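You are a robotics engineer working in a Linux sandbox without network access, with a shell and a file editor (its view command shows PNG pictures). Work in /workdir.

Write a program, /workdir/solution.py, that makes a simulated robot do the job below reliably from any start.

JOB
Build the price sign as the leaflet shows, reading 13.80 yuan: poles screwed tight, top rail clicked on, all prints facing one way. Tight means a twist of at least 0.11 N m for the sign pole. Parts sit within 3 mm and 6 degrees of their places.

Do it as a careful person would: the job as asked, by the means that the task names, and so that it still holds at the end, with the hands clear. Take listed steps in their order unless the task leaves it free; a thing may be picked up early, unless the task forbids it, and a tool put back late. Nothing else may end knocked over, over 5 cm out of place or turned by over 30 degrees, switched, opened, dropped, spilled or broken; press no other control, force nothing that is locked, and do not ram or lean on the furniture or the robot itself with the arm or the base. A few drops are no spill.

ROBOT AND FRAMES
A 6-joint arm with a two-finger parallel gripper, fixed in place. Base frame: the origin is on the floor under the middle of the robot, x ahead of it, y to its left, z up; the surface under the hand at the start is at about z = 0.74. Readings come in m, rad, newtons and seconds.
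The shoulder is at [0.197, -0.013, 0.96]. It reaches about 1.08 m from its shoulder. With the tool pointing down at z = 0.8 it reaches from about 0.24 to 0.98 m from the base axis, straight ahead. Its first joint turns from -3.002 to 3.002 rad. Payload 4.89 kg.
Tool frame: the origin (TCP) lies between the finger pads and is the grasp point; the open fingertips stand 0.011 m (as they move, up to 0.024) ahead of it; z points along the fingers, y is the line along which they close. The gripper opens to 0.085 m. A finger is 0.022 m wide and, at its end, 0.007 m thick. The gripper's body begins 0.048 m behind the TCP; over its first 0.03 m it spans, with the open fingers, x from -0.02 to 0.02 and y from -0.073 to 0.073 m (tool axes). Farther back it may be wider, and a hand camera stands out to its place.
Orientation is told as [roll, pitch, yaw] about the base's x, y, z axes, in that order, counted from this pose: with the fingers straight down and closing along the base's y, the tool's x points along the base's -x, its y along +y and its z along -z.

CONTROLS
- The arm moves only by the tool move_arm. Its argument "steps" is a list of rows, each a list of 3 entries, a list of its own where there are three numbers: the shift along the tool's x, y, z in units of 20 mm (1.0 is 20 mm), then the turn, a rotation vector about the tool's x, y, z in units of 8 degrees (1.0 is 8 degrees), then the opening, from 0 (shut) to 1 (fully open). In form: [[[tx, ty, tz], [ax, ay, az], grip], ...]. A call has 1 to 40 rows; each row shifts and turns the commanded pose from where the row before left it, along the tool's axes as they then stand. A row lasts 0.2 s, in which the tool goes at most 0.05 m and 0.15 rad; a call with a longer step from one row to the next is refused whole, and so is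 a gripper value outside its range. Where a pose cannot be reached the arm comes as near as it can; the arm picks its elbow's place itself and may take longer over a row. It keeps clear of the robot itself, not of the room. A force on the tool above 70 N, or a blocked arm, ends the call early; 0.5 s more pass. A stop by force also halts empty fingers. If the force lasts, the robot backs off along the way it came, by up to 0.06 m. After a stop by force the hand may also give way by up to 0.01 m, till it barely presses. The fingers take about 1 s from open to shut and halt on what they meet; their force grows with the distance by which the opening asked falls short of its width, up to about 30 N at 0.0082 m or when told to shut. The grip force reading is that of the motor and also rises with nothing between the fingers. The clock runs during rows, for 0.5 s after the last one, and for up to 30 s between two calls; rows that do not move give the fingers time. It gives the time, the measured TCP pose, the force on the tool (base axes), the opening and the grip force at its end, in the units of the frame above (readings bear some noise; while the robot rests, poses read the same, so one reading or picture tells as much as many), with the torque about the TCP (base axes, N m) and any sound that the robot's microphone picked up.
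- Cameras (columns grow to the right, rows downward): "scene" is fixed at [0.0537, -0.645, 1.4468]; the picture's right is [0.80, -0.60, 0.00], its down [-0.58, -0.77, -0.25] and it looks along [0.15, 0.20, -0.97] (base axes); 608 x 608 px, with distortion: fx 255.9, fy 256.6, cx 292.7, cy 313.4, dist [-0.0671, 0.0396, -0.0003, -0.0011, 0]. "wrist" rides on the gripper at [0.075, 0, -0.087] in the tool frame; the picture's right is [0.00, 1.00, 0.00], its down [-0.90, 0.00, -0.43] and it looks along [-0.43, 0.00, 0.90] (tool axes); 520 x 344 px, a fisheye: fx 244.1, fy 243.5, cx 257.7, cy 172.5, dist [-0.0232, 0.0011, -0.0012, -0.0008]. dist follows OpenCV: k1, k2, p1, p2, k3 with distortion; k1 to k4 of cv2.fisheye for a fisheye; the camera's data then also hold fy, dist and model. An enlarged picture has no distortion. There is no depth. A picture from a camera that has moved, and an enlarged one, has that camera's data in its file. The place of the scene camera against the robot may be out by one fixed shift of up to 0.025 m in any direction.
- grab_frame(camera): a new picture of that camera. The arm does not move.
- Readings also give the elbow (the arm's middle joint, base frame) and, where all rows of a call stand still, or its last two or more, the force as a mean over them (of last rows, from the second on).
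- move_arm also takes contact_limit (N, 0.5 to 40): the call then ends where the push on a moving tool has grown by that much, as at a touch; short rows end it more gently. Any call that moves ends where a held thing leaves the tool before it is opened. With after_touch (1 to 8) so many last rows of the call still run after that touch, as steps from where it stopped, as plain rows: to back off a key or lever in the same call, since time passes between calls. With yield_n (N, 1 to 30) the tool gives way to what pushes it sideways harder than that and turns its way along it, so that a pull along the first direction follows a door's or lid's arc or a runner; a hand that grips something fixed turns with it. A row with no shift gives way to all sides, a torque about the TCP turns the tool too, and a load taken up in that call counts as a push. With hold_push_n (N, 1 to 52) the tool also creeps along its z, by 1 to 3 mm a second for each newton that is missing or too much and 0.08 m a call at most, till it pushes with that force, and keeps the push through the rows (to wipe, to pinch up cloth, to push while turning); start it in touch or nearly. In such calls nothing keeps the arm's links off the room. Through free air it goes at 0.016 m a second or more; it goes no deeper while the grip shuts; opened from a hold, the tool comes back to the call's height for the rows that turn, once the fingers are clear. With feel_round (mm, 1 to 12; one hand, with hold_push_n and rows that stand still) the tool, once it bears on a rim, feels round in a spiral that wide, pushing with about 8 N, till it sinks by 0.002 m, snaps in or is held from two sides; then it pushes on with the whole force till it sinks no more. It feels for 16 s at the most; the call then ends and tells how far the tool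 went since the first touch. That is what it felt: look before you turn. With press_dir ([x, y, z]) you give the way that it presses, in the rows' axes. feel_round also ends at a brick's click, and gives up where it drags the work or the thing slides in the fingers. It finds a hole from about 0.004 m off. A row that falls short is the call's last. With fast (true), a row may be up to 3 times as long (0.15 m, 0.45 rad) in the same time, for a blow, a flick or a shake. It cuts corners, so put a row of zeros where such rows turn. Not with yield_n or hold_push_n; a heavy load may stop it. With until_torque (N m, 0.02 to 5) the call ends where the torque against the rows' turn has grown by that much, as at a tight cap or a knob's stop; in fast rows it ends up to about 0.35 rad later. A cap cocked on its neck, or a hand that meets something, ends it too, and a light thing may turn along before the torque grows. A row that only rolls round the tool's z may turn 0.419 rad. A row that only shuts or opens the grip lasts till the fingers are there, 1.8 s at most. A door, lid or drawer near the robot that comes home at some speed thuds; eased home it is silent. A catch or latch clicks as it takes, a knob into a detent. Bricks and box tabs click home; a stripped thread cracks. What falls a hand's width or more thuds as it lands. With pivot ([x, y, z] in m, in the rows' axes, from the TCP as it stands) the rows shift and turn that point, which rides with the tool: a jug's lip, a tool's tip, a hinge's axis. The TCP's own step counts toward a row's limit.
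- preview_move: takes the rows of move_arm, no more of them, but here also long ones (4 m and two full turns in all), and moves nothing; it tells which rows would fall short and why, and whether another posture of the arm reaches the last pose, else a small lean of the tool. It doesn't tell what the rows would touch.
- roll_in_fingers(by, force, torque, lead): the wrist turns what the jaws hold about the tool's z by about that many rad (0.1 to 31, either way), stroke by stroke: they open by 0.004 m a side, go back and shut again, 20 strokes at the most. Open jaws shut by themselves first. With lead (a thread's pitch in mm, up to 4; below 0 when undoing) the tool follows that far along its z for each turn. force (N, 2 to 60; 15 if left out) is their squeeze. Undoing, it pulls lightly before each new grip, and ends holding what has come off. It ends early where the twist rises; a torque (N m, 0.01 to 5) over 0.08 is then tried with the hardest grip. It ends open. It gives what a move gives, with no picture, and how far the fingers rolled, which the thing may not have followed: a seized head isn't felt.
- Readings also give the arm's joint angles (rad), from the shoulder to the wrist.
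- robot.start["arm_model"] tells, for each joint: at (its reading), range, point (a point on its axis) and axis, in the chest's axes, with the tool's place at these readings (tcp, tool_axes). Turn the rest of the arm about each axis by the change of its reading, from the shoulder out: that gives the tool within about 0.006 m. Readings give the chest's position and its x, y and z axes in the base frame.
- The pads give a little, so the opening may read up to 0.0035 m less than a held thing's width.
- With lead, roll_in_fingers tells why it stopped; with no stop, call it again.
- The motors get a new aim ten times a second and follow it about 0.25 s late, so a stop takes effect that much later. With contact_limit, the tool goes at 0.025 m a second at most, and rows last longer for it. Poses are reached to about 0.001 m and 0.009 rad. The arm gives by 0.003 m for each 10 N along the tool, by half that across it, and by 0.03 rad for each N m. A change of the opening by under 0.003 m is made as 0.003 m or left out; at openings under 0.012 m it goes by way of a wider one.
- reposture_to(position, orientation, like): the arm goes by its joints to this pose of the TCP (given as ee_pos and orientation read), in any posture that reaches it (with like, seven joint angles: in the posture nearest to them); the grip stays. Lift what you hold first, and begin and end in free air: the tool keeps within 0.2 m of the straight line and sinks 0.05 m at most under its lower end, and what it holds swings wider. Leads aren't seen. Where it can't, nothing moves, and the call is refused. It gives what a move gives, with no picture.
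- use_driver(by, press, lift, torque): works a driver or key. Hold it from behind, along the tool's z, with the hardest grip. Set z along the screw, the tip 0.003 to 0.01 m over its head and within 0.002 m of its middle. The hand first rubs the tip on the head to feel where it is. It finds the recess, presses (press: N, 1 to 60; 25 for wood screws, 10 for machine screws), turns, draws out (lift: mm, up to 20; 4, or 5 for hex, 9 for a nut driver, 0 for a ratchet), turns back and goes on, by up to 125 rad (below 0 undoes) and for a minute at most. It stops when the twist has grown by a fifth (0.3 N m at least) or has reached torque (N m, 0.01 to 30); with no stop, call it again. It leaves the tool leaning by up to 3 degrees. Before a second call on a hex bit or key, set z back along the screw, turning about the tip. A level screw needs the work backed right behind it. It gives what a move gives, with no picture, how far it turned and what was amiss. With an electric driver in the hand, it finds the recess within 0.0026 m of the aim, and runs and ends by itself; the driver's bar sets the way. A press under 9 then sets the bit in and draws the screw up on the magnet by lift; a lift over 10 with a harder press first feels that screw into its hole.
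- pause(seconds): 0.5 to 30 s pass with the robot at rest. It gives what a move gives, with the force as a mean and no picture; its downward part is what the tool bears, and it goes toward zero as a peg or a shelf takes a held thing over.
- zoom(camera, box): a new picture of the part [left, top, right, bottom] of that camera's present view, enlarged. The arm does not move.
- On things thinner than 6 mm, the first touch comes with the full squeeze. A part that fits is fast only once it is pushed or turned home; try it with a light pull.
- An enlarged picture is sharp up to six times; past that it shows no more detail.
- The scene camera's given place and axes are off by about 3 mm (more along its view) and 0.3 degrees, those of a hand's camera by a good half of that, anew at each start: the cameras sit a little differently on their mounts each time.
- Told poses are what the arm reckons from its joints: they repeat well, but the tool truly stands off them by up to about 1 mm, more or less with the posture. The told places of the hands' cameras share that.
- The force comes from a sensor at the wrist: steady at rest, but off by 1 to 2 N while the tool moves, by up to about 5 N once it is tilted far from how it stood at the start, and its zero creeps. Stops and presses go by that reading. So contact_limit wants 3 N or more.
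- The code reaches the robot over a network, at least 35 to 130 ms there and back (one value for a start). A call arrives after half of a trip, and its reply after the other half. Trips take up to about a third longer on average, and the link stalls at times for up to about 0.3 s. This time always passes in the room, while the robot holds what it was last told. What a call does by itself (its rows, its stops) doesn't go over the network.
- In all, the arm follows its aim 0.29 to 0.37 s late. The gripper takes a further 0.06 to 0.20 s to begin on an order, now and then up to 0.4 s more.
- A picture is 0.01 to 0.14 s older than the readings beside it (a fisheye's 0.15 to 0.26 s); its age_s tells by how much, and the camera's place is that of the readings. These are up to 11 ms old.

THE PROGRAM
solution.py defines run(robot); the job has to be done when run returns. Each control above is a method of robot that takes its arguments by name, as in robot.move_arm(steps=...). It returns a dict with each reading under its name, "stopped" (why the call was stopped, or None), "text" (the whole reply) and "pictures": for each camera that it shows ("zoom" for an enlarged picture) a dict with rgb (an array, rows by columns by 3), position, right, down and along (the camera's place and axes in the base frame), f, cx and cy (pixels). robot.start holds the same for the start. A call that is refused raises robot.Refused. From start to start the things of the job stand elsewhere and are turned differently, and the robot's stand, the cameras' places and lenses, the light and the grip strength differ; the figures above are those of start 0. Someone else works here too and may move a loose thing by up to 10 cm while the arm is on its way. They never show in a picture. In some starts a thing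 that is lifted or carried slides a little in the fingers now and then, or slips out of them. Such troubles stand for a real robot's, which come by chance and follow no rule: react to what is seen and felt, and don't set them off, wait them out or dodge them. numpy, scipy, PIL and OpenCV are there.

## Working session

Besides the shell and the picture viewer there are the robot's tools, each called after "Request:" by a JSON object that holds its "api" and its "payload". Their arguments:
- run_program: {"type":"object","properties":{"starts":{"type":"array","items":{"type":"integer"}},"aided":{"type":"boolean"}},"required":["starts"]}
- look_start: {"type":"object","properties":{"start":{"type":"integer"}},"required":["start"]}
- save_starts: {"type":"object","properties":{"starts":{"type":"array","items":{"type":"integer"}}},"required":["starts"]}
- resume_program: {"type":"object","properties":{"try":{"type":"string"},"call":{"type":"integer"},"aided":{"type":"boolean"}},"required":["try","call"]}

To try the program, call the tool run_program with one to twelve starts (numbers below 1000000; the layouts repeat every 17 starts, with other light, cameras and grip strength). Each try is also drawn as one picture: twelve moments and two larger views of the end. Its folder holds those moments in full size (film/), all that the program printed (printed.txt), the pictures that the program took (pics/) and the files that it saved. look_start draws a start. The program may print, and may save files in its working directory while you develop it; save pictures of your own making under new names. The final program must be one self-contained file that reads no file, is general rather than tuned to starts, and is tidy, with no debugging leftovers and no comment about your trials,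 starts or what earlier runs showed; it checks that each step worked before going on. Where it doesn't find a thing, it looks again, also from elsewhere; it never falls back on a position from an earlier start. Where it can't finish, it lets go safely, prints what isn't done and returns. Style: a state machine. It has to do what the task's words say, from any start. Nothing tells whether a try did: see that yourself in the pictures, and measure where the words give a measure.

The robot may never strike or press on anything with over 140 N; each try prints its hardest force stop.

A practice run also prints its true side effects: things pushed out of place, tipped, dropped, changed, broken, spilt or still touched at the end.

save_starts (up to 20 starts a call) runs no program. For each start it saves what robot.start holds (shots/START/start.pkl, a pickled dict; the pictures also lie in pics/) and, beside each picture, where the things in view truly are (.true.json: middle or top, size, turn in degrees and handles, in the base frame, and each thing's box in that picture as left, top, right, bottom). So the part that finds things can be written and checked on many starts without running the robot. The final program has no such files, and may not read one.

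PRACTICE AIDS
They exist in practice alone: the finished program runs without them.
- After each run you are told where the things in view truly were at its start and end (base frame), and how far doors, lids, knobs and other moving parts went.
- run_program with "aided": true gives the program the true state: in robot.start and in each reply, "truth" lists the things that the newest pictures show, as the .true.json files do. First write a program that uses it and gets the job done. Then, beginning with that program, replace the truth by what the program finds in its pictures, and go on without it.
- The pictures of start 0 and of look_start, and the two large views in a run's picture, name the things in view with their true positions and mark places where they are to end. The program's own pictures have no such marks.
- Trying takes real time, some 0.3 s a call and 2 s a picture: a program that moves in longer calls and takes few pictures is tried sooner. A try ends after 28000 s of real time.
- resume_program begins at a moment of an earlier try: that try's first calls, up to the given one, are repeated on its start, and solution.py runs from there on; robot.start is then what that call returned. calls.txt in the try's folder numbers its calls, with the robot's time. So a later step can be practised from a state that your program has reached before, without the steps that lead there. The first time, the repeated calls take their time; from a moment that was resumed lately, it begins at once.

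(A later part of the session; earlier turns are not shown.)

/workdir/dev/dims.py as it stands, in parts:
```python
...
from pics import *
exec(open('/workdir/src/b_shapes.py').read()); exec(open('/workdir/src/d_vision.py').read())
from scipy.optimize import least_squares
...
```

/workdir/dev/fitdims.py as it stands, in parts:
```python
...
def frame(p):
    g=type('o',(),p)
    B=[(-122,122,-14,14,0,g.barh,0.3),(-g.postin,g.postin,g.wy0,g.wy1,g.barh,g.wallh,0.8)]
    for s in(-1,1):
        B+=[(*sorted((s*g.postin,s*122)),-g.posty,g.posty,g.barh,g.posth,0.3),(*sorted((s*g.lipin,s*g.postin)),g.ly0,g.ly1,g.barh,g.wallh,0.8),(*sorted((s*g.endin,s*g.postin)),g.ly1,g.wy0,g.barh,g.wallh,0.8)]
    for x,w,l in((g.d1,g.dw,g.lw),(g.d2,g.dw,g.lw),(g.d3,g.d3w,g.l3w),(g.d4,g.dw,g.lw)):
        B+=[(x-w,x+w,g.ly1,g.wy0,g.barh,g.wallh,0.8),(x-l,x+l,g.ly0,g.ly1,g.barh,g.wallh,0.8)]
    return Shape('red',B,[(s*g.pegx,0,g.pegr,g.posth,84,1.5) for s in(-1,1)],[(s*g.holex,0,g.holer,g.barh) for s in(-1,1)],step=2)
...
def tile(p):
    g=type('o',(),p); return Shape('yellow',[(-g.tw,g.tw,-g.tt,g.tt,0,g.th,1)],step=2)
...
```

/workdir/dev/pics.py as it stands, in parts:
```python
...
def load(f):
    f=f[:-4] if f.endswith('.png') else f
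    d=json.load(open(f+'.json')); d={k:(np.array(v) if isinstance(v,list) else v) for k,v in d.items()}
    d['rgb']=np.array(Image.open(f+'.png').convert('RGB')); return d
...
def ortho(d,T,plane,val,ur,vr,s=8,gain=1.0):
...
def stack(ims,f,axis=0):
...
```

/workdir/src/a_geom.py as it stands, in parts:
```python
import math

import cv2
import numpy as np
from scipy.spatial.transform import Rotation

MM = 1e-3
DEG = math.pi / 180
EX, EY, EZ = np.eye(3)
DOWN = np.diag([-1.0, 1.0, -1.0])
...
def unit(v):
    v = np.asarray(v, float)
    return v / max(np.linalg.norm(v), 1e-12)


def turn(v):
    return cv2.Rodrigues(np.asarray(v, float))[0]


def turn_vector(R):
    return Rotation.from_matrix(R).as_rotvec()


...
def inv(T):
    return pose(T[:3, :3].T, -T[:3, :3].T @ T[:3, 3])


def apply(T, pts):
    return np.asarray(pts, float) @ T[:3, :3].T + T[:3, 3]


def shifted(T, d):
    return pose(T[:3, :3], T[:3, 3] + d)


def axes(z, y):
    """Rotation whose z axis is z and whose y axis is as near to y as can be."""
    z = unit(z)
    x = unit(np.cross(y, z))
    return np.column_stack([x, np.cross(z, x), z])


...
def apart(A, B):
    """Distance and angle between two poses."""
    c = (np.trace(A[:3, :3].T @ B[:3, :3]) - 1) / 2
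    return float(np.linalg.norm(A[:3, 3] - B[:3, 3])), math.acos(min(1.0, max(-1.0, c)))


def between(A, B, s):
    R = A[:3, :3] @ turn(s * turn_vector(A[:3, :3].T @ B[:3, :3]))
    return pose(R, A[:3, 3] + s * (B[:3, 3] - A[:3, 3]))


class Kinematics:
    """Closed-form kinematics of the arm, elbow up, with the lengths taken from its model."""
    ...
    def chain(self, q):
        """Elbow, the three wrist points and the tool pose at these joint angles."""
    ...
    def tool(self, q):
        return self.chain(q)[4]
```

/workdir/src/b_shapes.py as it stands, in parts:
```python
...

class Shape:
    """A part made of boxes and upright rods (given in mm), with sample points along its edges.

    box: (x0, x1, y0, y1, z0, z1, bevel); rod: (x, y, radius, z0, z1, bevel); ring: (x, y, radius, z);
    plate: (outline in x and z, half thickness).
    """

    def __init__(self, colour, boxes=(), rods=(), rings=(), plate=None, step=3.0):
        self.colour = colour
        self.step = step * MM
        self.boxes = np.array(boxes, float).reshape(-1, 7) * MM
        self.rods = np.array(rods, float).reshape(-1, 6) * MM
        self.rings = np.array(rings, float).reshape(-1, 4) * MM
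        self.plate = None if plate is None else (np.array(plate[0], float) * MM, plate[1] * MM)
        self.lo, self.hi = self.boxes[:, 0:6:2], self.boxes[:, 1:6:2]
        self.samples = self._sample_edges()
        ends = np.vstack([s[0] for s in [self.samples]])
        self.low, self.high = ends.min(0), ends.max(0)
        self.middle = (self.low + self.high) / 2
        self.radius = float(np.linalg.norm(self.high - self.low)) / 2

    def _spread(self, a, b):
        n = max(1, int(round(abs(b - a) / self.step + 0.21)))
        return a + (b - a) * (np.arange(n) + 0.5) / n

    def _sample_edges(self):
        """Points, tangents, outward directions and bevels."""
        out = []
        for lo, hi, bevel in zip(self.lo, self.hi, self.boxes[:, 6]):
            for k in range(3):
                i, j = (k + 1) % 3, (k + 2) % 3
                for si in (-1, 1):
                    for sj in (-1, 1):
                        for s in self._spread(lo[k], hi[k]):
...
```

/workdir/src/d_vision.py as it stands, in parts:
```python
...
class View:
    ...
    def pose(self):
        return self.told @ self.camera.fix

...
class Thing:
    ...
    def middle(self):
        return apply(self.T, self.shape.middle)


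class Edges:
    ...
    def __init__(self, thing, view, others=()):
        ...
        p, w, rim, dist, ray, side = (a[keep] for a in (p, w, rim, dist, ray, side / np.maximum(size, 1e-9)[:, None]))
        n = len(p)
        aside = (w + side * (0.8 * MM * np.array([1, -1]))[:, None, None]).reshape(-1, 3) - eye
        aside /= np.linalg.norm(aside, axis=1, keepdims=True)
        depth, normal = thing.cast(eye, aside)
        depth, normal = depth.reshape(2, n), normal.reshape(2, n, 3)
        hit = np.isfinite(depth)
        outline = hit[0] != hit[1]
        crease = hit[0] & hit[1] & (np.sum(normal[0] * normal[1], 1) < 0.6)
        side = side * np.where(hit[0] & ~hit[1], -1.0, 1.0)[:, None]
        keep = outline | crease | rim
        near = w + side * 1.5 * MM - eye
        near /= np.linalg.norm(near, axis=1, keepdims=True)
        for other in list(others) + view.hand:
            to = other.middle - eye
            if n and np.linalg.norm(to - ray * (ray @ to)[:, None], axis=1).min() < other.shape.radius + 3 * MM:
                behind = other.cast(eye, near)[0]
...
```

Request:
{"api": "run_program", "payload": {"starts": [9], "aided": true}}

```text
start 9: the program ran to its end; ended at 19 s after 14 calls; force stops 0; side effects: none; picture: runs/011_start9/film.png
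truly, at the start (base frame, m): sign base middle [0.588, 0.139, 0.752], turned -126.0 degrees; price frame middle [0.845, -0.136, 0.782], turned -103.0 degrees; yuan tile middle [0.684, 0.37, 0.781], turned -84.0 degrees; number one tile middle [0.755, 0.459, 0.781], turned -84.0 degrees; number three tile middle [0.667, 0.531, 0.781], turned -84.0 degrees; number eight tile middle [0.749, 0.513, 0.781], turned -84.0 degrees; number zero tile middle [0.678, 0.424, 0.781], turned -84.0 degrees; name card middle [0.568, -0.1, 0.782], turned -84.0 degrees; orange starburst middle [0.545, -0.233, 0.795], turned -84.0 degrees; sign pole middle [0.887, -0.171, 0.751], turned 123.0 degrees; sign pole middle [0.766, 0.035, 0.751], turned 130.0 degrees; top rail middle [0.722, -0.214, 0.751], turned 80.0 degrees; card holder middle [0.547, -0.142, 0.756], turned -84.0 degrees; number five tile middle [0.761, 0.406, 0.781], turned -84.0 degrees; number seven tile middle [0.673, 0.478, 0.781], turned -84.0 degrees; tile holder middle [0.716, 0.455, 0.754], turned -84.0 degrees
truly, at the end (base frame, m): sign base middle [0.588, 0.139, 0.752], turned -126.0 degrees; price frame middle [0.845, -0.136, 0.782], turned -103.0 degrees; yuan tile middle [0.684, 0.37, 0.781], turned -84.0 degrees; number one tile middle [0.755, 0.459, 0.781], turned -84.0 degrees; number three tile middle [0.667, 0.531, 0.781], turned -84.0 degrees; number eight tile middle [0.749, 0.513, 0.781], turned -84.0 degrees; number zero tile middle [0.678, 0.424, 0.781], turned -84.0 degrees; name card middle [0.568, -0.1, 0.782], turned -84.0 degrees; orange starburst middle [0.545, -0.233, 0.795], turned -84.0 degrees; sign pole middle [0.887, -0.171, 0.751], turned 123.0 degrees; sign pole middle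 [0.766, 0.035, 0.751], turned 130.0 degrees; top rail middle [0.722, -0.214, 0.751], turned 80.0 degrees; card holder middle [0.547, -0.142, 0.756], turned -84.0 degrees; leaflet middle [0.997, 0.233, 0.873], turned -93.0 degrees
[{'name': 'leaflet', 'centre': [0.997, 0.233, 0.873], 'size': [0.42, 0.193, 0.265], 'yaw': -93.0, 'tilt': 0, 'foot_top_z': [0.74, 1.005]}]
```

```bash
cd /workdir; python3 - <<'E'
import sys; sys.path.insert(0,'/workdir/dev')
from pics import *
log=pickle.load(open('/workdir/runs/011_start9/log.pkl','rb'))
F=pose(turn(EX*np.pi))
a=[ortho(log[0][2],log[0][0]@F,'x',0,(-160,160),(-40,330),1.6,1.6),ortho(log[1][2],log[1][0]@F,'y',0,(-160,160),(-40,330),1.6,1.6),ortho(log[2][2],log[2][0]@F,'x',0,(-160,160),(-40,330),1.6,1.6)]
stack(a,'/workdir/pics/m.png',1)
E
```

```text
(no output)
```

View /workdir/pics/m.png

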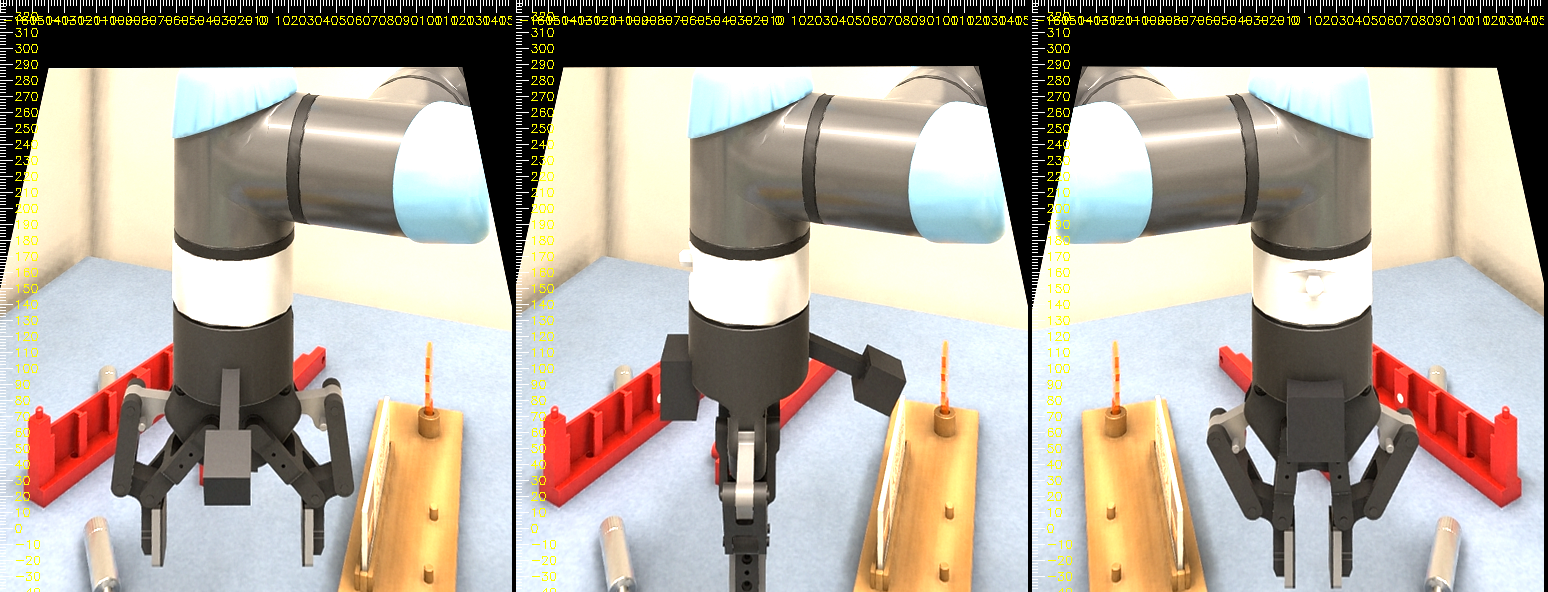

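```bash
cd /workdir; python3 - <<'E'
s=open('src/b_shapes.py').read()
s=s.replace('''        ends = np.vstack([s[0] for s in [self.samples]])
        self.low, self.high = ends.min(0), ends.max(0)
''','''        self.low, self.high = self.samples[0].min(0), self.samples[0].max(0)
''')
s=s.replace('''    def _sample_edges(self):''','''    @functools.cached_property
    def corners(self):
        return box_corners(self.low, self.high)

    @functools.cached_property
    def skin(self):
        """Points all over the surface, about two steps apart."""
        out = [self.samples[0]]
        for lo, hi in zip(self.lo, self.hi):
            for k in range(3):
                for face in (lo[k], hi[k]):
                    grid = [[face] if i == k else self._spread(lo[i], hi[i])[::2] for i in range(3)]
                    out.append(np.stack(np.meshgrid(*grid), -1).reshape(-1, 3))
        for x, y, r, z0, z1, _ in self.rods:
            a, z = np.meshgrid(np.arange(12) * math.pi / 6, self._spread(z0, z1))
            out.append(np.stack([x + r * np.cos(a), y + r * np.sin(a), z], -1).reshape(-1, 3))
        if self.plate is not None:
            outline, mid = self.plate[0], self.plate[0].mean(0)
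            out += [np.insert(mid + k * (outline - mid), 1, 0, axis=1) for k in (0.2, 0.45, 0.7)]
        pts = np.vstack(out)
        return pts[np.unique(np.round(pts / self.step).astype(int), axis=0, return_index=True)[1]]

    @functools.cached_property
    def blocks(self):
        """Lower and upper corners of boxes that together enclose the shape."""
        lo = [self.lo] + [[(x - r, y - r, z0)] for x, y, r, z0, _, _ in self.rods]
        hi = [self.hi] + [[(x + r, y + r, z1)] for x, y, r, _, z1, _ in self.rods]
        if self.plate is not None:
            lo.append([np.insert(self.plate[0].min(0), 1, -self.plate[1])])
            hi.append([np.insert(self.plate[0].max(0), 1, self.plate[1])])
        return np.vstack(lo), np.vstack(hi)

    def _sample_edges(self):''')
s=s.replace('''class Shape:''','''def box_corners(lo, hi):
    pick = np.array(list(itertools.product((False, True), repeat=3)))
    return np.where(pick, np.asarray(hi)[..., None, :], np.asarray(lo)[..., None, :]).reshape(-1, 3)


class Shape:''')
open('src/b_shapes.py','w').write(s)
s=open('src/a_geom.py').read()
s=s.replace('import math\n','import functools\nimport itertools\nimport math\n',1)
open('src/a_geom.py','w').write(s)
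s=open('src/d_vision.py').read()
s=s.replace("crease = hit[0] & hit[1] & (np.sum(normal[0] * normal[1], 1) < 0.6)","jump = np.abs(np.diff(np.where(hit, depth, 0), axis=0))[0] > 6 * MM\n        crease = hit[0] & hit[1] & (jump | (np.sum(normal[0] * normal[1], 1) < 0.6))")
open('src/d_vision.py','w').write(s)
E
cat > src/c_parts.py <<'E'


# Every part has x along the sign, its printed side towards -y, and its origin under its middle.
TABLE = 0.74
PRICE = "Y1380"
STUDS = (-70, 70)
SLOTS = (-87.1, -46.1, -5.1, 46.1, 87.1)
POCKETS = [(x, -40) for x in (-81, -27, 27, 81)] + [(x, 40) for x in (-54, 0, 54)]


def frame_shape():
    boxes = [(-122, 122, -14, 14, 0, 15.6, 0.3), (-108, 108, 4.5, 8.6, 15.6, 55.6, 0.8)]
    for s in (-1, 1):
        boxes += [(*sorted((s * 108.1, s * 122)), -7.9, 7.9, 15.6, 75.6, 0.3),
                  (*sorted((s * 102.4, s * 108.1)), -7.4, -4.5, 15.6, 55.6, 0.8),
                  (*sorted((s * 105.7, s * 108.1)), -4.5, 4.5, 15.6, 55.6, 0.8)]
    for x, web, lip in ((-66.6, 2, 5.1), (-25.6, 2, 5.1), (20.5, 7, 10.1), (66.6, 2, 5.1)):
        boxes += [(x - web, x + web, -4.5, 4.5, 15.6, 55.6, 0.8), (x - lip, x + lip, -7.4, -4.5, 15.6, 55.6, 0.8)]
    return Shape("red", boxes, [(x, 0, 3.5, 75.6, 84, 1.5) for x in (-115, 115)])


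def rail_shape():
    boxes = [(-122, 122, -11, 11, 0, 10.8, 0.3), (-106.5, 63, 2.6, 6.1, 10.8, 23.8, 0.8),
             (-106.5, 63, -6.1, -2.6, 10.8, 23.8, 0.8), (-106.5, -102.5, -2.6, 2.6, 10.8, 23.8, 0.8),
             (59, 63, -2.6, 2.6, 10.8, 23.8, 0.8)]
    return Shape("red", boxes, [(92, 0, 9, 10.8, 30.7, 0.3)],
                 [(92, 0, 5.1, 30.7), (-115, 0, 4.1, 10.8), (115, 0, 4.1, 10.8)])


def star_shape():
    a, r = np.arange(24) * math.pi / 12, np.tile((31, 23), 12)
    return Shape("orange", rods=[(0, 0, 4, 0, 36, 0.5)], step=2,
                 plate=(np.column_stack([r * np.cos(a), 57.8 + r * np.sin(a)]), 2))


def pocket(x, y, long, wide, top):
    return [(x - long - 4, x + long + 4, y + s * (wide + 1.5) - 1.5, y + s * (wide + 1.5) + 1.5, 12, top, 0.8)
            for s in (-1, 1)] + [(x + s * (long + 2) - 2, x + s * (long + 2) + 2, y - wide, y + wide, 12, top, 0.8)
                                 for s in (-1, 1)]


@functools.lru_cache(maxsize=None)
def hand_shape(gap_mm):
    """The gripper with its camera, in tool axes."""
    g, tip = gap_mm / 2, finger_tip(gap_mm * MM) / MM
    steps = [(11, g, g + 7, tip - 38, tip), (9, g + 7, g + 13, tip - 40, tip - 9),
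             (15, g, g + 34, tip - 58, tip - 38), (20, 0.7 * g, max(g + 34, 0.6 * g + 50), tip - 75, tip - 56),
             (20, 0, 0.3 * g + 63, -105, -48)]
    boxes = [(-x, x, *sorted((s * y0, s * y1)), z0, z1, 0) for x, y0, y1, z0, z1 in steps for s in (-1, 1)]
    boxes += [(-38, 38, -38, 38, -150, -78, 0), (-58, -38, -18, 18, -127, -80, 0)]
    return Shape("hand", boxes, step=30)


def finger_tip(gap):
    """How far the fingertips stand ahead of the TCP at an opening."""
    return math.sqrt(0.0575 ** 2 - (gap / 2 - 0.0055) ** 2) - 0.033


BASE = Shape("grey", [(-105, 105, -45, 45, 0, 12, 0.8)], [(x, 0, 4, 12, 24, 1.7) for x in STUDS])
POLE = Shape("grey", rods=[(0, 0, 10, 0, 72, 0.5), (0, 0, 4, 72, 84, 1.0)], step=2)
FRAME = frame_shape()
TILE = Shape("yellow", [(-18, 18, -4, 4, 0, 58, 1.0)], step=2)
RAIL = rail_shape()
CARD = Shape("grey", [(-80, 80, -2, 2, 0, 60, 0.2)])
STAR = star_shape()
TILE_HOLDER = Shape("wood", [(-115, 115, -60, 60, 0, 12, 1.0)]
                    + [b for x, y in POCKETS for b in pocket(x, y, 19.5, 5.5, 28)])
CARD_HOLDER = Shape("wood", [(-135, 135, -45, 45, 0, 12, 1.0)] + pocket(-40, 25, 81.5, 3.5, 24),
                    [(90, -12, 10.5, 12, 32, 0.5), (-100, -23, 3.5, 12, 22, 0.5), (-30, -23, 3.5, 12, 22, 0.5)])
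LEAFLET = Shape("paper", [(-212, 212, -99 + 0.5 * z, 99 - 0.18 * z, z, z + 19, 0) for z in range(0, 266, 19)], step=10)
HAND_CAMERA = (np.array([[0.036, -0.016, -0.135]]), np.array([[0.104, 0.016, -0.08]]))
E
cat > src/e_world.py <<'E'


# ---------------------------------------------------------------- what stands where, and paths round it

def box_distance(pts, lo, hi):
    """Least distance from the points to the boxes; below zero inside."""
    d = np.maximum(lo[None] - pts[:, None], pts[:, None] - hi[None])
    return float((np.sqrt(np.sum(np.maximum(d, 0) ** 2, 2)) + np.minimum(d.max(2), 0)).min())


def segment_distance(pts, a, b):
    s = np.clip((pts - a) @ (b - a) / ((b - a) @ (b - a)), 0, 1)
    return float(np.linalg.norm(pts - a - s[:, None] * (b - a), axis=1).min())


class Obstacles:
    """A snapshot of the things, the table and the walls, for asking how much room the arm has."""

    FAR = 0.04

    def __init__(self, kin, things, walls):
        self.kin, self.walls = kin, walls
        pts = np.vstack([apply(t.T, t.shape.skin) for t in things] + [np.zeros((1, 3))])
        self.pts, self.tree = pts, cKDTree(pts)

    def near(self, centre, radius):
        return self.pts[self.tree.query_ball_point(centre, radius + self.FAR)]

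    def bounds(self, pts, radius=0.0, table=True):
        room = pts[:, 2].min() - TABLE if table else self.FAR + radius
        for normal, offset in self.walls:
            room = min(room, offset - (pts @ normal).max())
        return room - radius

    def blocks(self, T, lo, hi, table=True):
        """Room round boxes that stand at a pose."""
        room = min(self.FAR, self.bounds(apply(T, box_corners(lo, hi)), table=table))
        a, b = lo.min(0), hi.max(0)
        pts = apply(inv(T), self.near(apply(T, (a + b) / 2), np.linalg.norm(b - a) / 2))
        pts = pts[np.all((pts > a - room) & (pts < b + room), 1)] if room > 0 else pts[:0]
        return min(room, box_distance(pts, lo, hi)) if len(pts) else room

    def arm(self, q):
        """Room round the links and the camera."""
        elbow, first, second, third, T = self.kin.chain(q)
        z, link, left = T[:3, 2], unit(third - second), unit(second - first)
        room = self.blocks(T, *HAND_CAMERA)
        for a, b, r in ((third + 0.1 * z, third - 0.02 * z, 0.042), (third, second - 0.025 * link, 0.043),
                        (second, first - 0.025 * left, 0.045), (first, elbow, 0.046)):
            room = min(room, self.bounds(np.array([a, b]), r))
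            pts = self.near((a + b) / 2, np.linalg.norm(b - a) / 2 + r)
            if len(pts):
                room = min(room, segment_distance(pts, a, b) - r)
        return room

    def hand(self, T, gap):
        return self.blocks(T, *hand_shape(round(gap / MM)).blocks)

    def room(self, q, gap, load=None):
        """Room round arm, hand and load; load is a thing whose pose is given in tool axes."""
        T = self.kin.tool(q)
        room = min(self.arm(q), self.hand(T, gap))
        return room if load is None else min(room, self.blocks(T @ load.T, *load.shape.blocks))

    def posture(self, T, slack=0.0):
        """Joint angles for a pose that the arm takes with ease, else None."""
        q = self.kin.joints(T)
        if q is None or q[2] < 0.3 + 2 * slack or not 0.4 + slack < q[4] < math.pi - 0.4 - slack:
            return None
        if np.any(q < self.kin.limits[:, 0] + 0.06 + slack) or np.any(q > self.kin.limits[:, 1] - 0.06 - slack):
            return None
        return q if q[2] < 2.45 and -0.2 < q[3] < 3.3 else None

    def straight(self, A, B, slack=0.0):
        """Postures along a straight move, or None if the arm cannot follow it."""
        d, a = apart(A, B)
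        n = int(max(d / 0.03, a / 0.25)) + 1
        qs = [self.posture(between(A, B, i / n), slack) for i in range(n + 1)]
        if any(q is None for q in qs) or np.abs(np.diff(qs, axis=0)).max() > 0.8:
            return None
        return qs

    def route(self, start, goal, gap, load=None):
        """Postures from start to goal, between which the joints may turn evenly without meeting anything."""
        ends = [self.room(q, gap, load) for q in (start, goal)]
        tools = [self.kin.tool(q) for q in (start, goal)]

        def raised(k, up, back):
            T = tools[k]
            inward = -unit((T[:3, 3] - self.kin.origin) * (1, 1, 0))
            q = self.posture(shifted(T, up * EZ + back * inward))
            return q if q is not None and abs(q[5] - (start, goal)[k][5]) < 1.5 else None

        def clear(a, b, margin):
            d, angle = apart(self.kin.tool(a), self.kin.tool(b))
            n = int(max(d / 0.02, np.abs(b - a).max() / 0.12)) + 1
            for i in sorted(range(1, n + 1), key=lambda i: -(i & -i)):
                q = a + (b - a) * i / n
                T = self.kin.tool(q)
                need = margin
                for k in (0, 1):
                    d, angle = apart(T, tools[k])
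                    need = min(need, ends[k] - MM + 0.2 * (d + 0.1 * angle))
                if self.room(q, gap, load) < need:
                    return False
            return True

        lifts = [(0, 0), (0.04, 0), (0.04, 0.04), (0.09, 0), (0.09, 0.06), (0.15, 0.05), (0.15, 0.14), (0.22, 0.12),
                 (0.22, 0.25), (0.3, 0.3)]
        for margin in (0.03, 0.012):
            ways = [[], []]
            for k, q in enumerate((start, goal)):
                for up, back in lifts:
                    via = q if up == 0 else raised(k, up, back)
                    if via is not None and (up == 0 or clear(q, via, margin)):
                        ways[k].append((up + back, via))
                if k == 1 and ways[0] and clear(start, goal, margin):
                    return [goal]
            for (_, a), (_, b) in sorted(itertools.product(*ways), key=lambda w: w[0][0] + w[1][0]):
                if clear(a, b, margin):
                    return [a, b, goal]
        return None
E
python3 - <<'E'
s=open('/workdir/src/e_world.py').read()
s=s.replace('''            ways = [[], []]
''','''            if clear(start, goal, margin):
                return [goal]
            ways = [[], []]
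''').replace('''                if k == 1 and ways[0] and clear(start, goal, margin):
                    return [goal]
''','')
open('/workdir/src/e_world.py','w').write(s)
s=open('/workdir/src/a_geom.py').read()
s=s.replace('from scipy.spatial.transform','from scipy.spatial import cKDTree\nfrom scipy.spatial.transform',1)
open('/workdir/src/a_geom.py','w').write(s)
E
cat > src/f_arm.py <<'E'


# ---------------------------------------------------------------- the arm

class Trouble(Exception):
    """A step did not go as planned."""


class Arm:
    """The robot's moves, given as tool poses in the base frame."""

    WIDEST = 0.085

    def __init__(self, robot):
        self.robot = robot
        self.kin = Kinematics(robot.start)
        self.reading = robot.start
        self.aim = self.pose
        self.opening = min(self.WIDEST, self.gap)
        self.settled = True

    @property
    def pose(self):
        R = Rotation.from_euler("xyz", self.reading["orientation"]).as_matrix() @ DOWN
        return pose(R, self.reading["ee_pos"])

    @property
    def joints(self):
        q = self.kin.joints(self.aim)
        return np.array(self.reading["joint angles"])[[0, 1, 3, 4, 5, 6]] if q is None else q

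    @property
    def gap(self):
        return self.reading["finger_gap"]

    @property
    def force(self):
        return np.array(self.reading["ft_force"])

    def follow(self, path, **options):
        """Go through the poses, one row each. False if the arm was stopped or fell short."""
        for first in range(0, len(path), 40):
            rows = []
            for T in path[first:first + 40]:
                step = inv(self.aim) @ T
                rows.append([(step[:3, 3] / 0.02).tolist(), (turn_vector(step[:3, :3]) / (8 * DEG)).tolist(),
                             self.opening / self.WIDEST])
                self.aim = T
            self.reading = self.robot.move_arm(steps=rows, **options)
            self.settled = False
            if self.reading["stopped"] or apart(self.aim, self.pose)[0] > 0.012:
                self.aim = self.pose
                return False
        return True

    def line(self, T, step=0.02, **options):
        d, a = apart(self.aim, T)
        n = int(max(d / step, a / 0.1)) + 1
        return self.follow([between(self.aim, T, (i + 1) / n) for i in range(n)], **options)

    def travel(self, postures):
        """Go through postures, turning the joints evenly and easing in and out."""
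        qs = [self.joints] + list(postures)
        fine = [qs[0]] + [a + (b - a) * i / 30 for a, b in zip(qs, qs[1:]) for i in range(1, 31)]
        tools = [self.kin.tool(q) for q in fine]
        steps = [apart(A, B) for A, B in zip(tools, tools[1:])]
        length = np.cumsum([0] + [max(d / 0.042, a / 0.13) + 1e-9 for d, a in steps])
        n = int(length[-1]) + 3
        pace = np.minimum(1, np.minimum(np.arange(1, n + 1), np.arange(n, 0, -1)) / 3)
        marks = np.cumsum(pace) / pace.sum() * length[-1]
        path = np.column_stack([np.interp(marks, length, column) for column in np.array(fine).T])
        return self.follow([self.kin.tool(q) for q in path])

    def grip(self, opening):
        self.opening = float(np.clip(opening, 0, self.WIDEST))
        self.follow([self.aim] * 2)

    def settle(self):
        if not self.settled:
            self.reading = self.robot.pause(seconds=0.5)
            self.settled = True
E
sed -i 's/marks = np.cumsum(pace)/marks = np.cumsum(pace)/; s/n = int(length\[-1\]) + 3/n = int(length[-1]) + 4/' src/f_arm.py
cat > dev/mk.sh <<'E'
#!/bin/bash
cd /workdir; cat "$@" > solution.py; python3 -m py_compile solution.py
E
cat src/[a-f]_*.py > /tmp/lib.py; python3 -c "
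import time;t=time.time();exec(open('/tmp/lib.py').read());print(time.time()-t)
for s in (BASE,POLE,FRAME,TILE,RAIL,CARD,STAR,TILE_HOLDER,CARD_HOLDER,LEAFLET): print(len(s.skin),end=' ')"
```

```text
0.6486122608184814
1486 444 2809 422 1475 842 428 3878 2407 4899 
```

```bash
cd /workdir; ls; ls src dev runs; wc -l src/*; cat src/a_geom.py src/b_shapes.py
```

```text
dev
pics
runs
shots
solution.py
src
start0
dev:
dims.py
fitdims.py
mk.sh
mont.py
mover.py
pics.py
x1.py
x2.py
x3.py
x4.py
x5.py

runs:
002_start1
003_start0
004_start0
005_start9
006_start9
007_start16
008_start11
009_start11
010_start11
011_start9

src:
a_geom.py
b_shapes.py
c_parts.py
d_vision.py
e_world.py
f_arm.py
  145 src/a_geom.py
  174 src/b_shapes.py
   71 src/c_parts.py
  239 src/d_vision.py
  122 src/e_world.py
   81 src/f_arm.py
  832 total
import functools
import itertools
import math

import cv2
import numpy as np
from scipy.spatial import cKDTree
from scipy.spatial.transform import Rotation

MM = 1e-3
DEG = math.pi / 180
EX, EY, EZ = np.eye(3)
DOWN = np.diag([-1.0, 1.0, -1.0])


# ---------------------------------------------------------------- geometry

def unit(v):
    v = np.asarray(v, float)
    return v / max(np.linalg.norm(v), 1e-12)


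def turn(v):
    return cv2.Rodrigues(np.asarray(v, float))[0]


def turn_vector(R):
    return Rotation.from_matrix(R).as_rotvec()


def pose(R=None, p=(0, 0, 0)):
    T = np.eye(4)
    if R is not None:
        T[:3, :3] = R
    T[:3, 3] = p
    return T


def flat(x, y, z, yaw):
    return pose(turn(EZ * yaw), (x, y, z))


def inv(T):
    return pose(T[:3, :3].T, -T[:3, :3].T @ T[:3, 3])


def apply(T, pts):
    return np.asarray(pts, float) @ T[:3, :3].T + T[:3, 3]


def shifted(T, d):
    return pose(T[:3, :3], T[:3, 3] + d)


def axes(z, y):
    """Rotation whose z axis is z and whose y axis is as near to y as can be."""
    z = unit(z)
    x = unit(np.cross(y, z))
    return np.column_stack([x, np.cross(z, x), z])


def heading(v):
    return math.atan2(v[1], v[0])


def level(a):
    return np.array([math.cos(a), math.sin(a), 0.0])


def wrap(a):
    return (a + math.pi) % (2 * math.pi) - math.pi


def apart(A, B):
    """Distance and angle between two poses."""
    c = (np.trace(A[:3, :3].T @ B[:3, :3]) - 1) / 2
    return float(np.linalg.norm(A[:3, 3] - B[:3, 3])), math.acos(min(1.0, max(-1.0, c)))


def between(A, B, s):
    R = A[:3, :3] @ turn(s * turn_vector(A[:3, :3].T @ B[:3, :3]))
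    return pose(R, A[:3, 3] + s * (B[:3, 3] - A[:3, 3]))


class Kinematics:
    """Closed-form kinematics of the arm, elbow up, with the lengths taken from its model."""

    def __init__(self, start):
        model = start["arm_model"]
        pts = np.array(model["point"])
        ax = np.array(model["axis"])
        self.origin = np.array(start["chest position"]) + pts[0]
        left = ax[1]

        def span(a, b):
            d = b - a
            return float(np.linalg.norm(d - left * (d @ left)))

        self.upper = span(pts[1], pts[3])
        self.fore = span(pts[3], pts[4])
        self.side = float((pts[5] - pts[0]) @ left)
        self.knuckle = float((pts[5] - pts[6]) @ ax[5])
        self.hand = float((np.array(model["tcp"]) - pts[5]) @ ax[6])
        self.limits = np.array(model["range"])[[0, 1, 3, 4, 5, 6]]

    def joints(self, T):
        """Joint angles for a tool pose, or None when it is out of reach."""
        z = T[:3, 2]
        w = T[:3, 3] - self.hand * z - self.origin
        r = math.hypot(w[0], w[1])
        if r <= self.side:
            return None
        q0 = wrap(heading(w) - math.asin(self.side / r))
        ahead, left = level(q0), level(q0 + math.pi / 2)
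        za, zl = z @ ahead, z @ left
        pitch = math.atan2(-za, -z[2])
        q4 = math.acos(min(1.0, max(-1.0, zl)))
        link = ahead * math.cos(pitch) - EZ * math.sin(pitch)
        e = w - self.knuckle * link
        a, h = e @ ahead, e[2]
        c = (a * a + h * h - self.upper ** 2 - self.fore ** 2) / (2 * self.upper * self.fore)
        if abs(c) > 1:
            return None
        q2 = math.acos(c)
        q1 = math.atan2(a, h) - math.atan2(self.fore * math.sin(q2), self.upper + self.fore * c)
        q5 = math.atan2(link @ T[:3, 1], -link @ T[:3, 0])
        return np.array([q0, q1, q2, q1 + q2 - pitch, q4, q5])

    def chain(self, q):
        """Elbow, the three wrist points and the tool pose at these joint angles."""
        ahead, left = level(q[0]), level(q[0] + math.pi / 2)
        elbow = self.origin + self.upper * (ahead * math.sin(q[1]) + EZ * math.cos(q[1]))
        first = elbow + self.fore * (ahead * math.sin(q[1] + q[2]) + EZ * math.cos(q[1] + q[2]))
        second = first + self.side * left
        pitch = q[1] + q[2] - q[3]
        link = ahead * math.cos(pitch) - EZ * math.sin(pitch)
        third = second + self.knuckle * link
        z = left * math.cos(q[4]) - (ahead * math.sin(pitch) + EZ * math.cos(pitch)) * math.sin(q[4])
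        across = np.cross(link, z)
        x = -link * math.cos(q[5]) + across * math.sin(q[5])
        R = np.column_stack([x, np.cross(z, x), z])
        return elbow, first, second, third, pose(R, third + self.hand * z)

    def tool(self, q):
        return self.chain(q)[4]


# ---------------------------------------------------------------- shapes

def box_corners(lo, hi):
    pick = np.array(list(itertools.product((False, True), repeat=3)))
    return np.where(pick, np.asarray(hi)[..., None, :], np.asarray(lo)[..., None, :]).reshape(-1, 3)


class Shape:
    """A part made of boxes and upright rods (given in mm), with sample points along its edges.

    box: (x0, x1, y0, y1, z0, z1, bevel); rod: (x, y, radius, z0, z1, bevel); ring: (x, y, radius, z);
    plate: (outline in x and z, half thickness).
    """

    def __init__(self, colour, boxes=(), rods=(), rings=(), plate=None, step=3.0):
        self.colour = colour
        self.step = step * MM
        self.boxes = np.array(boxes, float).reshape(-1, 7) * MM
        self.rods = np.array(rods, float).reshape(-1, 6) * MM
        self.rings = np.array(rings, float).reshape(-1, 4) * MM
        self.plate = None if plate is None else (np.array(plate[0], float) * MM, plate[1] * MM)
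        self.lo, self.hi = self.boxes[:, 0:6:2], self.boxes[:, 1:6:2]
        self.samples = self._sample_edges()
        self.low, self.high = self.samples[0].min(0), self.samples[0].max(0)
        self.middle = (self.low + self.high) / 2
        self.radius = float(np.linalg.norm(self.high - self.low)) / 2

    def _spread(self, a, b):
        n = max(1, int(round(abs(b - a) / self.step + 0.21)))
        return a + (b - a) * (np.arange(n) + 0.5) / n

    def corners(self):
        return box_corners(self.low, self.high)

    def skin(self):
        """Points all over the surface, about two steps apart."""
        out = [self.samples[0]]
        for lo, hi in zip(self.lo, self.hi):
            for k in range(3):
                for face in (lo[k], hi[k]):
                    grid = [[face] if i == k else self._spread(lo[i], hi[i])[::2] for i in range(3)]
                    out.append(np.stack(np.meshgrid(*grid), -1).reshape(-1, 3))
        for x, y, r, z0, z1, _ in self.rods:
            a, z = np.meshgrid(np.arange(12) * math.pi / 6, self._spread(z0, z1))
            out.append(np.stack([x + r * np.cos(a), y + r * np.sin(a), z], -1).reshape(-1, 3))
        if self.plate is not None:
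            outline, mid = self.plate[0], self.plate[0].mean(0)
            out += [np.insert(mid + k * (outline - mid), 1, 0, axis=1) for k in (0.2, 0.45, 0.7)]
        pts = np.vstack(out)
        return pts[np.unique(np.round(pts / self.step).astype(int), axis=0, return_index=True)[1]]

    def blocks(self):
        """Lower and upper corners of boxes that together enclose the shape."""
        lo = [self.lo] + [[(x - r, y - r, z0)] for x, y, r, z0, _, _ in self.rods]
        hi = [self.hi] + [[(x + r, y + r, z1)] for x, y, r, _, z1, _ in self.rods]
        if self.plate is not None:
            lo.append([np.insert(self.plate[0].min(0), 1, -self.plate[1])])
            hi.append([np.insert(self.plate[0].max(0), 1, self.plate[1])])
        return np.vstack(lo), np.vstack(hi)

    def _sample_edges(self):
        """Points, tangents, outward directions and bevels."""
        out = []
        for lo, hi, bevel in zip(self.lo, self.hi, self.boxes[:, 6]):
            for k in range(3):
                i, j = (k + 1) % 3, (k + 2) % 3
                for si in (-1, 1):
                    for sj in (-1, 1):
                        for s in self._spread(lo[k], hi[k]):
                            p, n = np.zeros(3), np.zeros(3)
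                            p[k], p[i], p[j] = s, (hi if si > 0 else lo)[i], (hi if sj > 0 else lo)[j]
                            n[i], n[j] = si, sj
                            out.append([*p, *np.eye(3)[k], *n, bevel])
        circles = [(x, y, r, z, side, bevel) for x, y, r, z0, z1, bevel in self.rods
                   for z, side in ((z0, -1), (z1, 1))]
        circles += [(x, y, r, z, 0, -1.0) for x, y, r, z in self.rings]
        for x, y, r, z, side, bevel in circles:
            n = 20 if r > 6 * MM else 12
            for a in np.arange(n) * 2 * math.pi / n:
                c, s = math.cos(a), math.sin(a)
                out.append([x + r * c, y + r * s, z, -s, c, 0, c, s, side, bevel])
        if self.plate is not None:
            outline, half = self.plate
            for a, b in zip(outline, np.roll(outline, -1, 0)):
                t = unit(b - a)
                for side in (-1, 1):
                    for s in (0.2, 0.4, 0.6, 0.8):
                        p = a + s * (b - a)
                        out.append([p[0], side * half, p[1], t[0], 0, t[1], t[1], side, -t[0], 0])
        out = np.array(out)
        return out[:, :3], out[:, 3:6], out[:, 6:9], out[:, 9]

    def edges(self, eye):
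        """Edge samples as seen from the eye: points, tangents, and which of them are rims of holes."""
        p, t, n, bevel = self.samples
        rim = bevel < 0
        r = np.maximum(bevel, 0)[:, None]
        ray = p - eye
        m = np.cross(t, ray)
        m /= np.maximum(np.linalg.norm(m, axis=1, keepdims=True), 1e-9)
        mean = n / np.linalg.norm(n, axis=1, keepdims=True)
        c = np.sum(m * mean, axis=1, keepdims=True)
        p = p - r * n + r * np.where(np.abs(c) > 0.707, m * np.sign(c), mean)
        more = []
        for x, y, rad, z0, z1, _ in self.rods:
            d = eye[:2] - (x, y)
            dist = math.hypot(*d)
            if dist > rad * 1.05:
                zs = self._spread(z0, z1)
                for side in (-1, 1):
                    a = heading(d) + side * math.acos(rad / dist)
                    more += [(x + rad * math.cos(a), y + rad * math.sin(a), z) for z in zs]
        if more:
            p = np.vstack([p, more])
            t = np.vstack([t, np.tile(EZ, (len(more), 1))])
            rim = np.concatenate([rim, np.zeros(len(more), bool)])
        return p, t, rim

    def cast(self, eye, rays):
        """How far along each ray the shape is first met (inf if never), and the normal there."""
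        n = len(rays)
        best, normal = np.full(n, np.inf), np.zeros((n, 3))
        d = np.where(np.abs(rays) < 1e-12, 1e-12, rays)
        index = np.arange(n)

        def offer(t, ok, nrm):
            ok = ok & (t > 0) & (t < best)
            best[ok] = t[ok]
            normal[ok] = np.broadcast_to(nrm, (n, 3))[ok]

        if len(self.boxes):
            a, b = (self.lo - eye)[None] / d[:, None], (self.hi - eye)[None] / d[:, None]
            near = np.minimum(a, b)
            enter, leave = near.max(2), np.maximum(a, b).min(2)
            enter[(enter > leave) | (enter <= 0)] = np.inf
            k = enter.argmin(1)
            face = near[index, k].argmax(1)
            offer(enter[index, k], np.ones(n, bool), -np.eye(3)[face] * np.sign(d))
        for x, y, r, z0, z1, _ in self.rods:
            o = eye[:2] - (x, y)
            aa, bb = np.sum(d[:, :2] ** 2, 1), d[:, :2] @ o
            root = bb * bb - aa * (o @ o - r * r)
            t = (-bb - np.sqrt(np.maximum(root, 0))) / aa
            z = eye[2] + t * d[:, 2]
            side = np.column_stack([(o + t[:, None] * d[:, :2]) / r, np.zeros(n)])
            offer(t, (root > 0) & (z > z0) & (z < z1), side)
            for zc, s in ((z0, -1), (z1, 1)):
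                t = (zc - eye[2]) / d[:, 2]
                offer(t, np.sum((o + t[:, None] * d[:, :2]) ** 2, 1) < r * r, s * EZ)
        if self.plate is not None:
            outline, half = self.plate
            a, b = outline, np.roll(outline, -1, 0)
            t = (math.copysign(half, eye[1]) - eye[1]) / d[:, 1]
            q = (eye + t[:, None] * d)[:, [0, 2]]
            rise = np.where(b[:, 1] == a[:, 1], 1e-12, b[:, 1] - a[:, 1])
            cross = (((a[:, 1] > q[:, 1:]) != (b[:, 1] > q[:, 1:]))
                     & (q[:, :1] < a[:, 0] + (q[:, 1:] - a[:, 1]) * (b[:, 0] - a[:, 0]) / rise))
            offer(t, cross.sum(1) % 2 == 1, math.copysign(1, eye[1]) * EY)
            along = b - a
            out = np.column_stack([along[:, 1], -along[:, 0]])
            den = d[:, [0, 2]] @ out.T
            t = np.sum((a - eye[[0, 2]]) * out, 1) / np.where(np.abs(den) < 1e-15, 1e-15, den)
            q = eye + t[..., None] * d[:, None]
            s = np.sum((q[..., [0, 2]] - a) * along, 2) / np.sum(along ** 2, 1)
            t = np.where((s >= 0) & (s <= 1) & (np.abs(q[..., 1]) < half) & (t > 0), t, np.inf)
            k = t.argmin(1)
            out /= np.linalg.norm(out, axis=1, keepdims=True)
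            offer(t[index, k], np.ones(n, bool), np.column_stack([out[k, 0], np.zeros(n), out[k, 1]]))
        return best, normal
```

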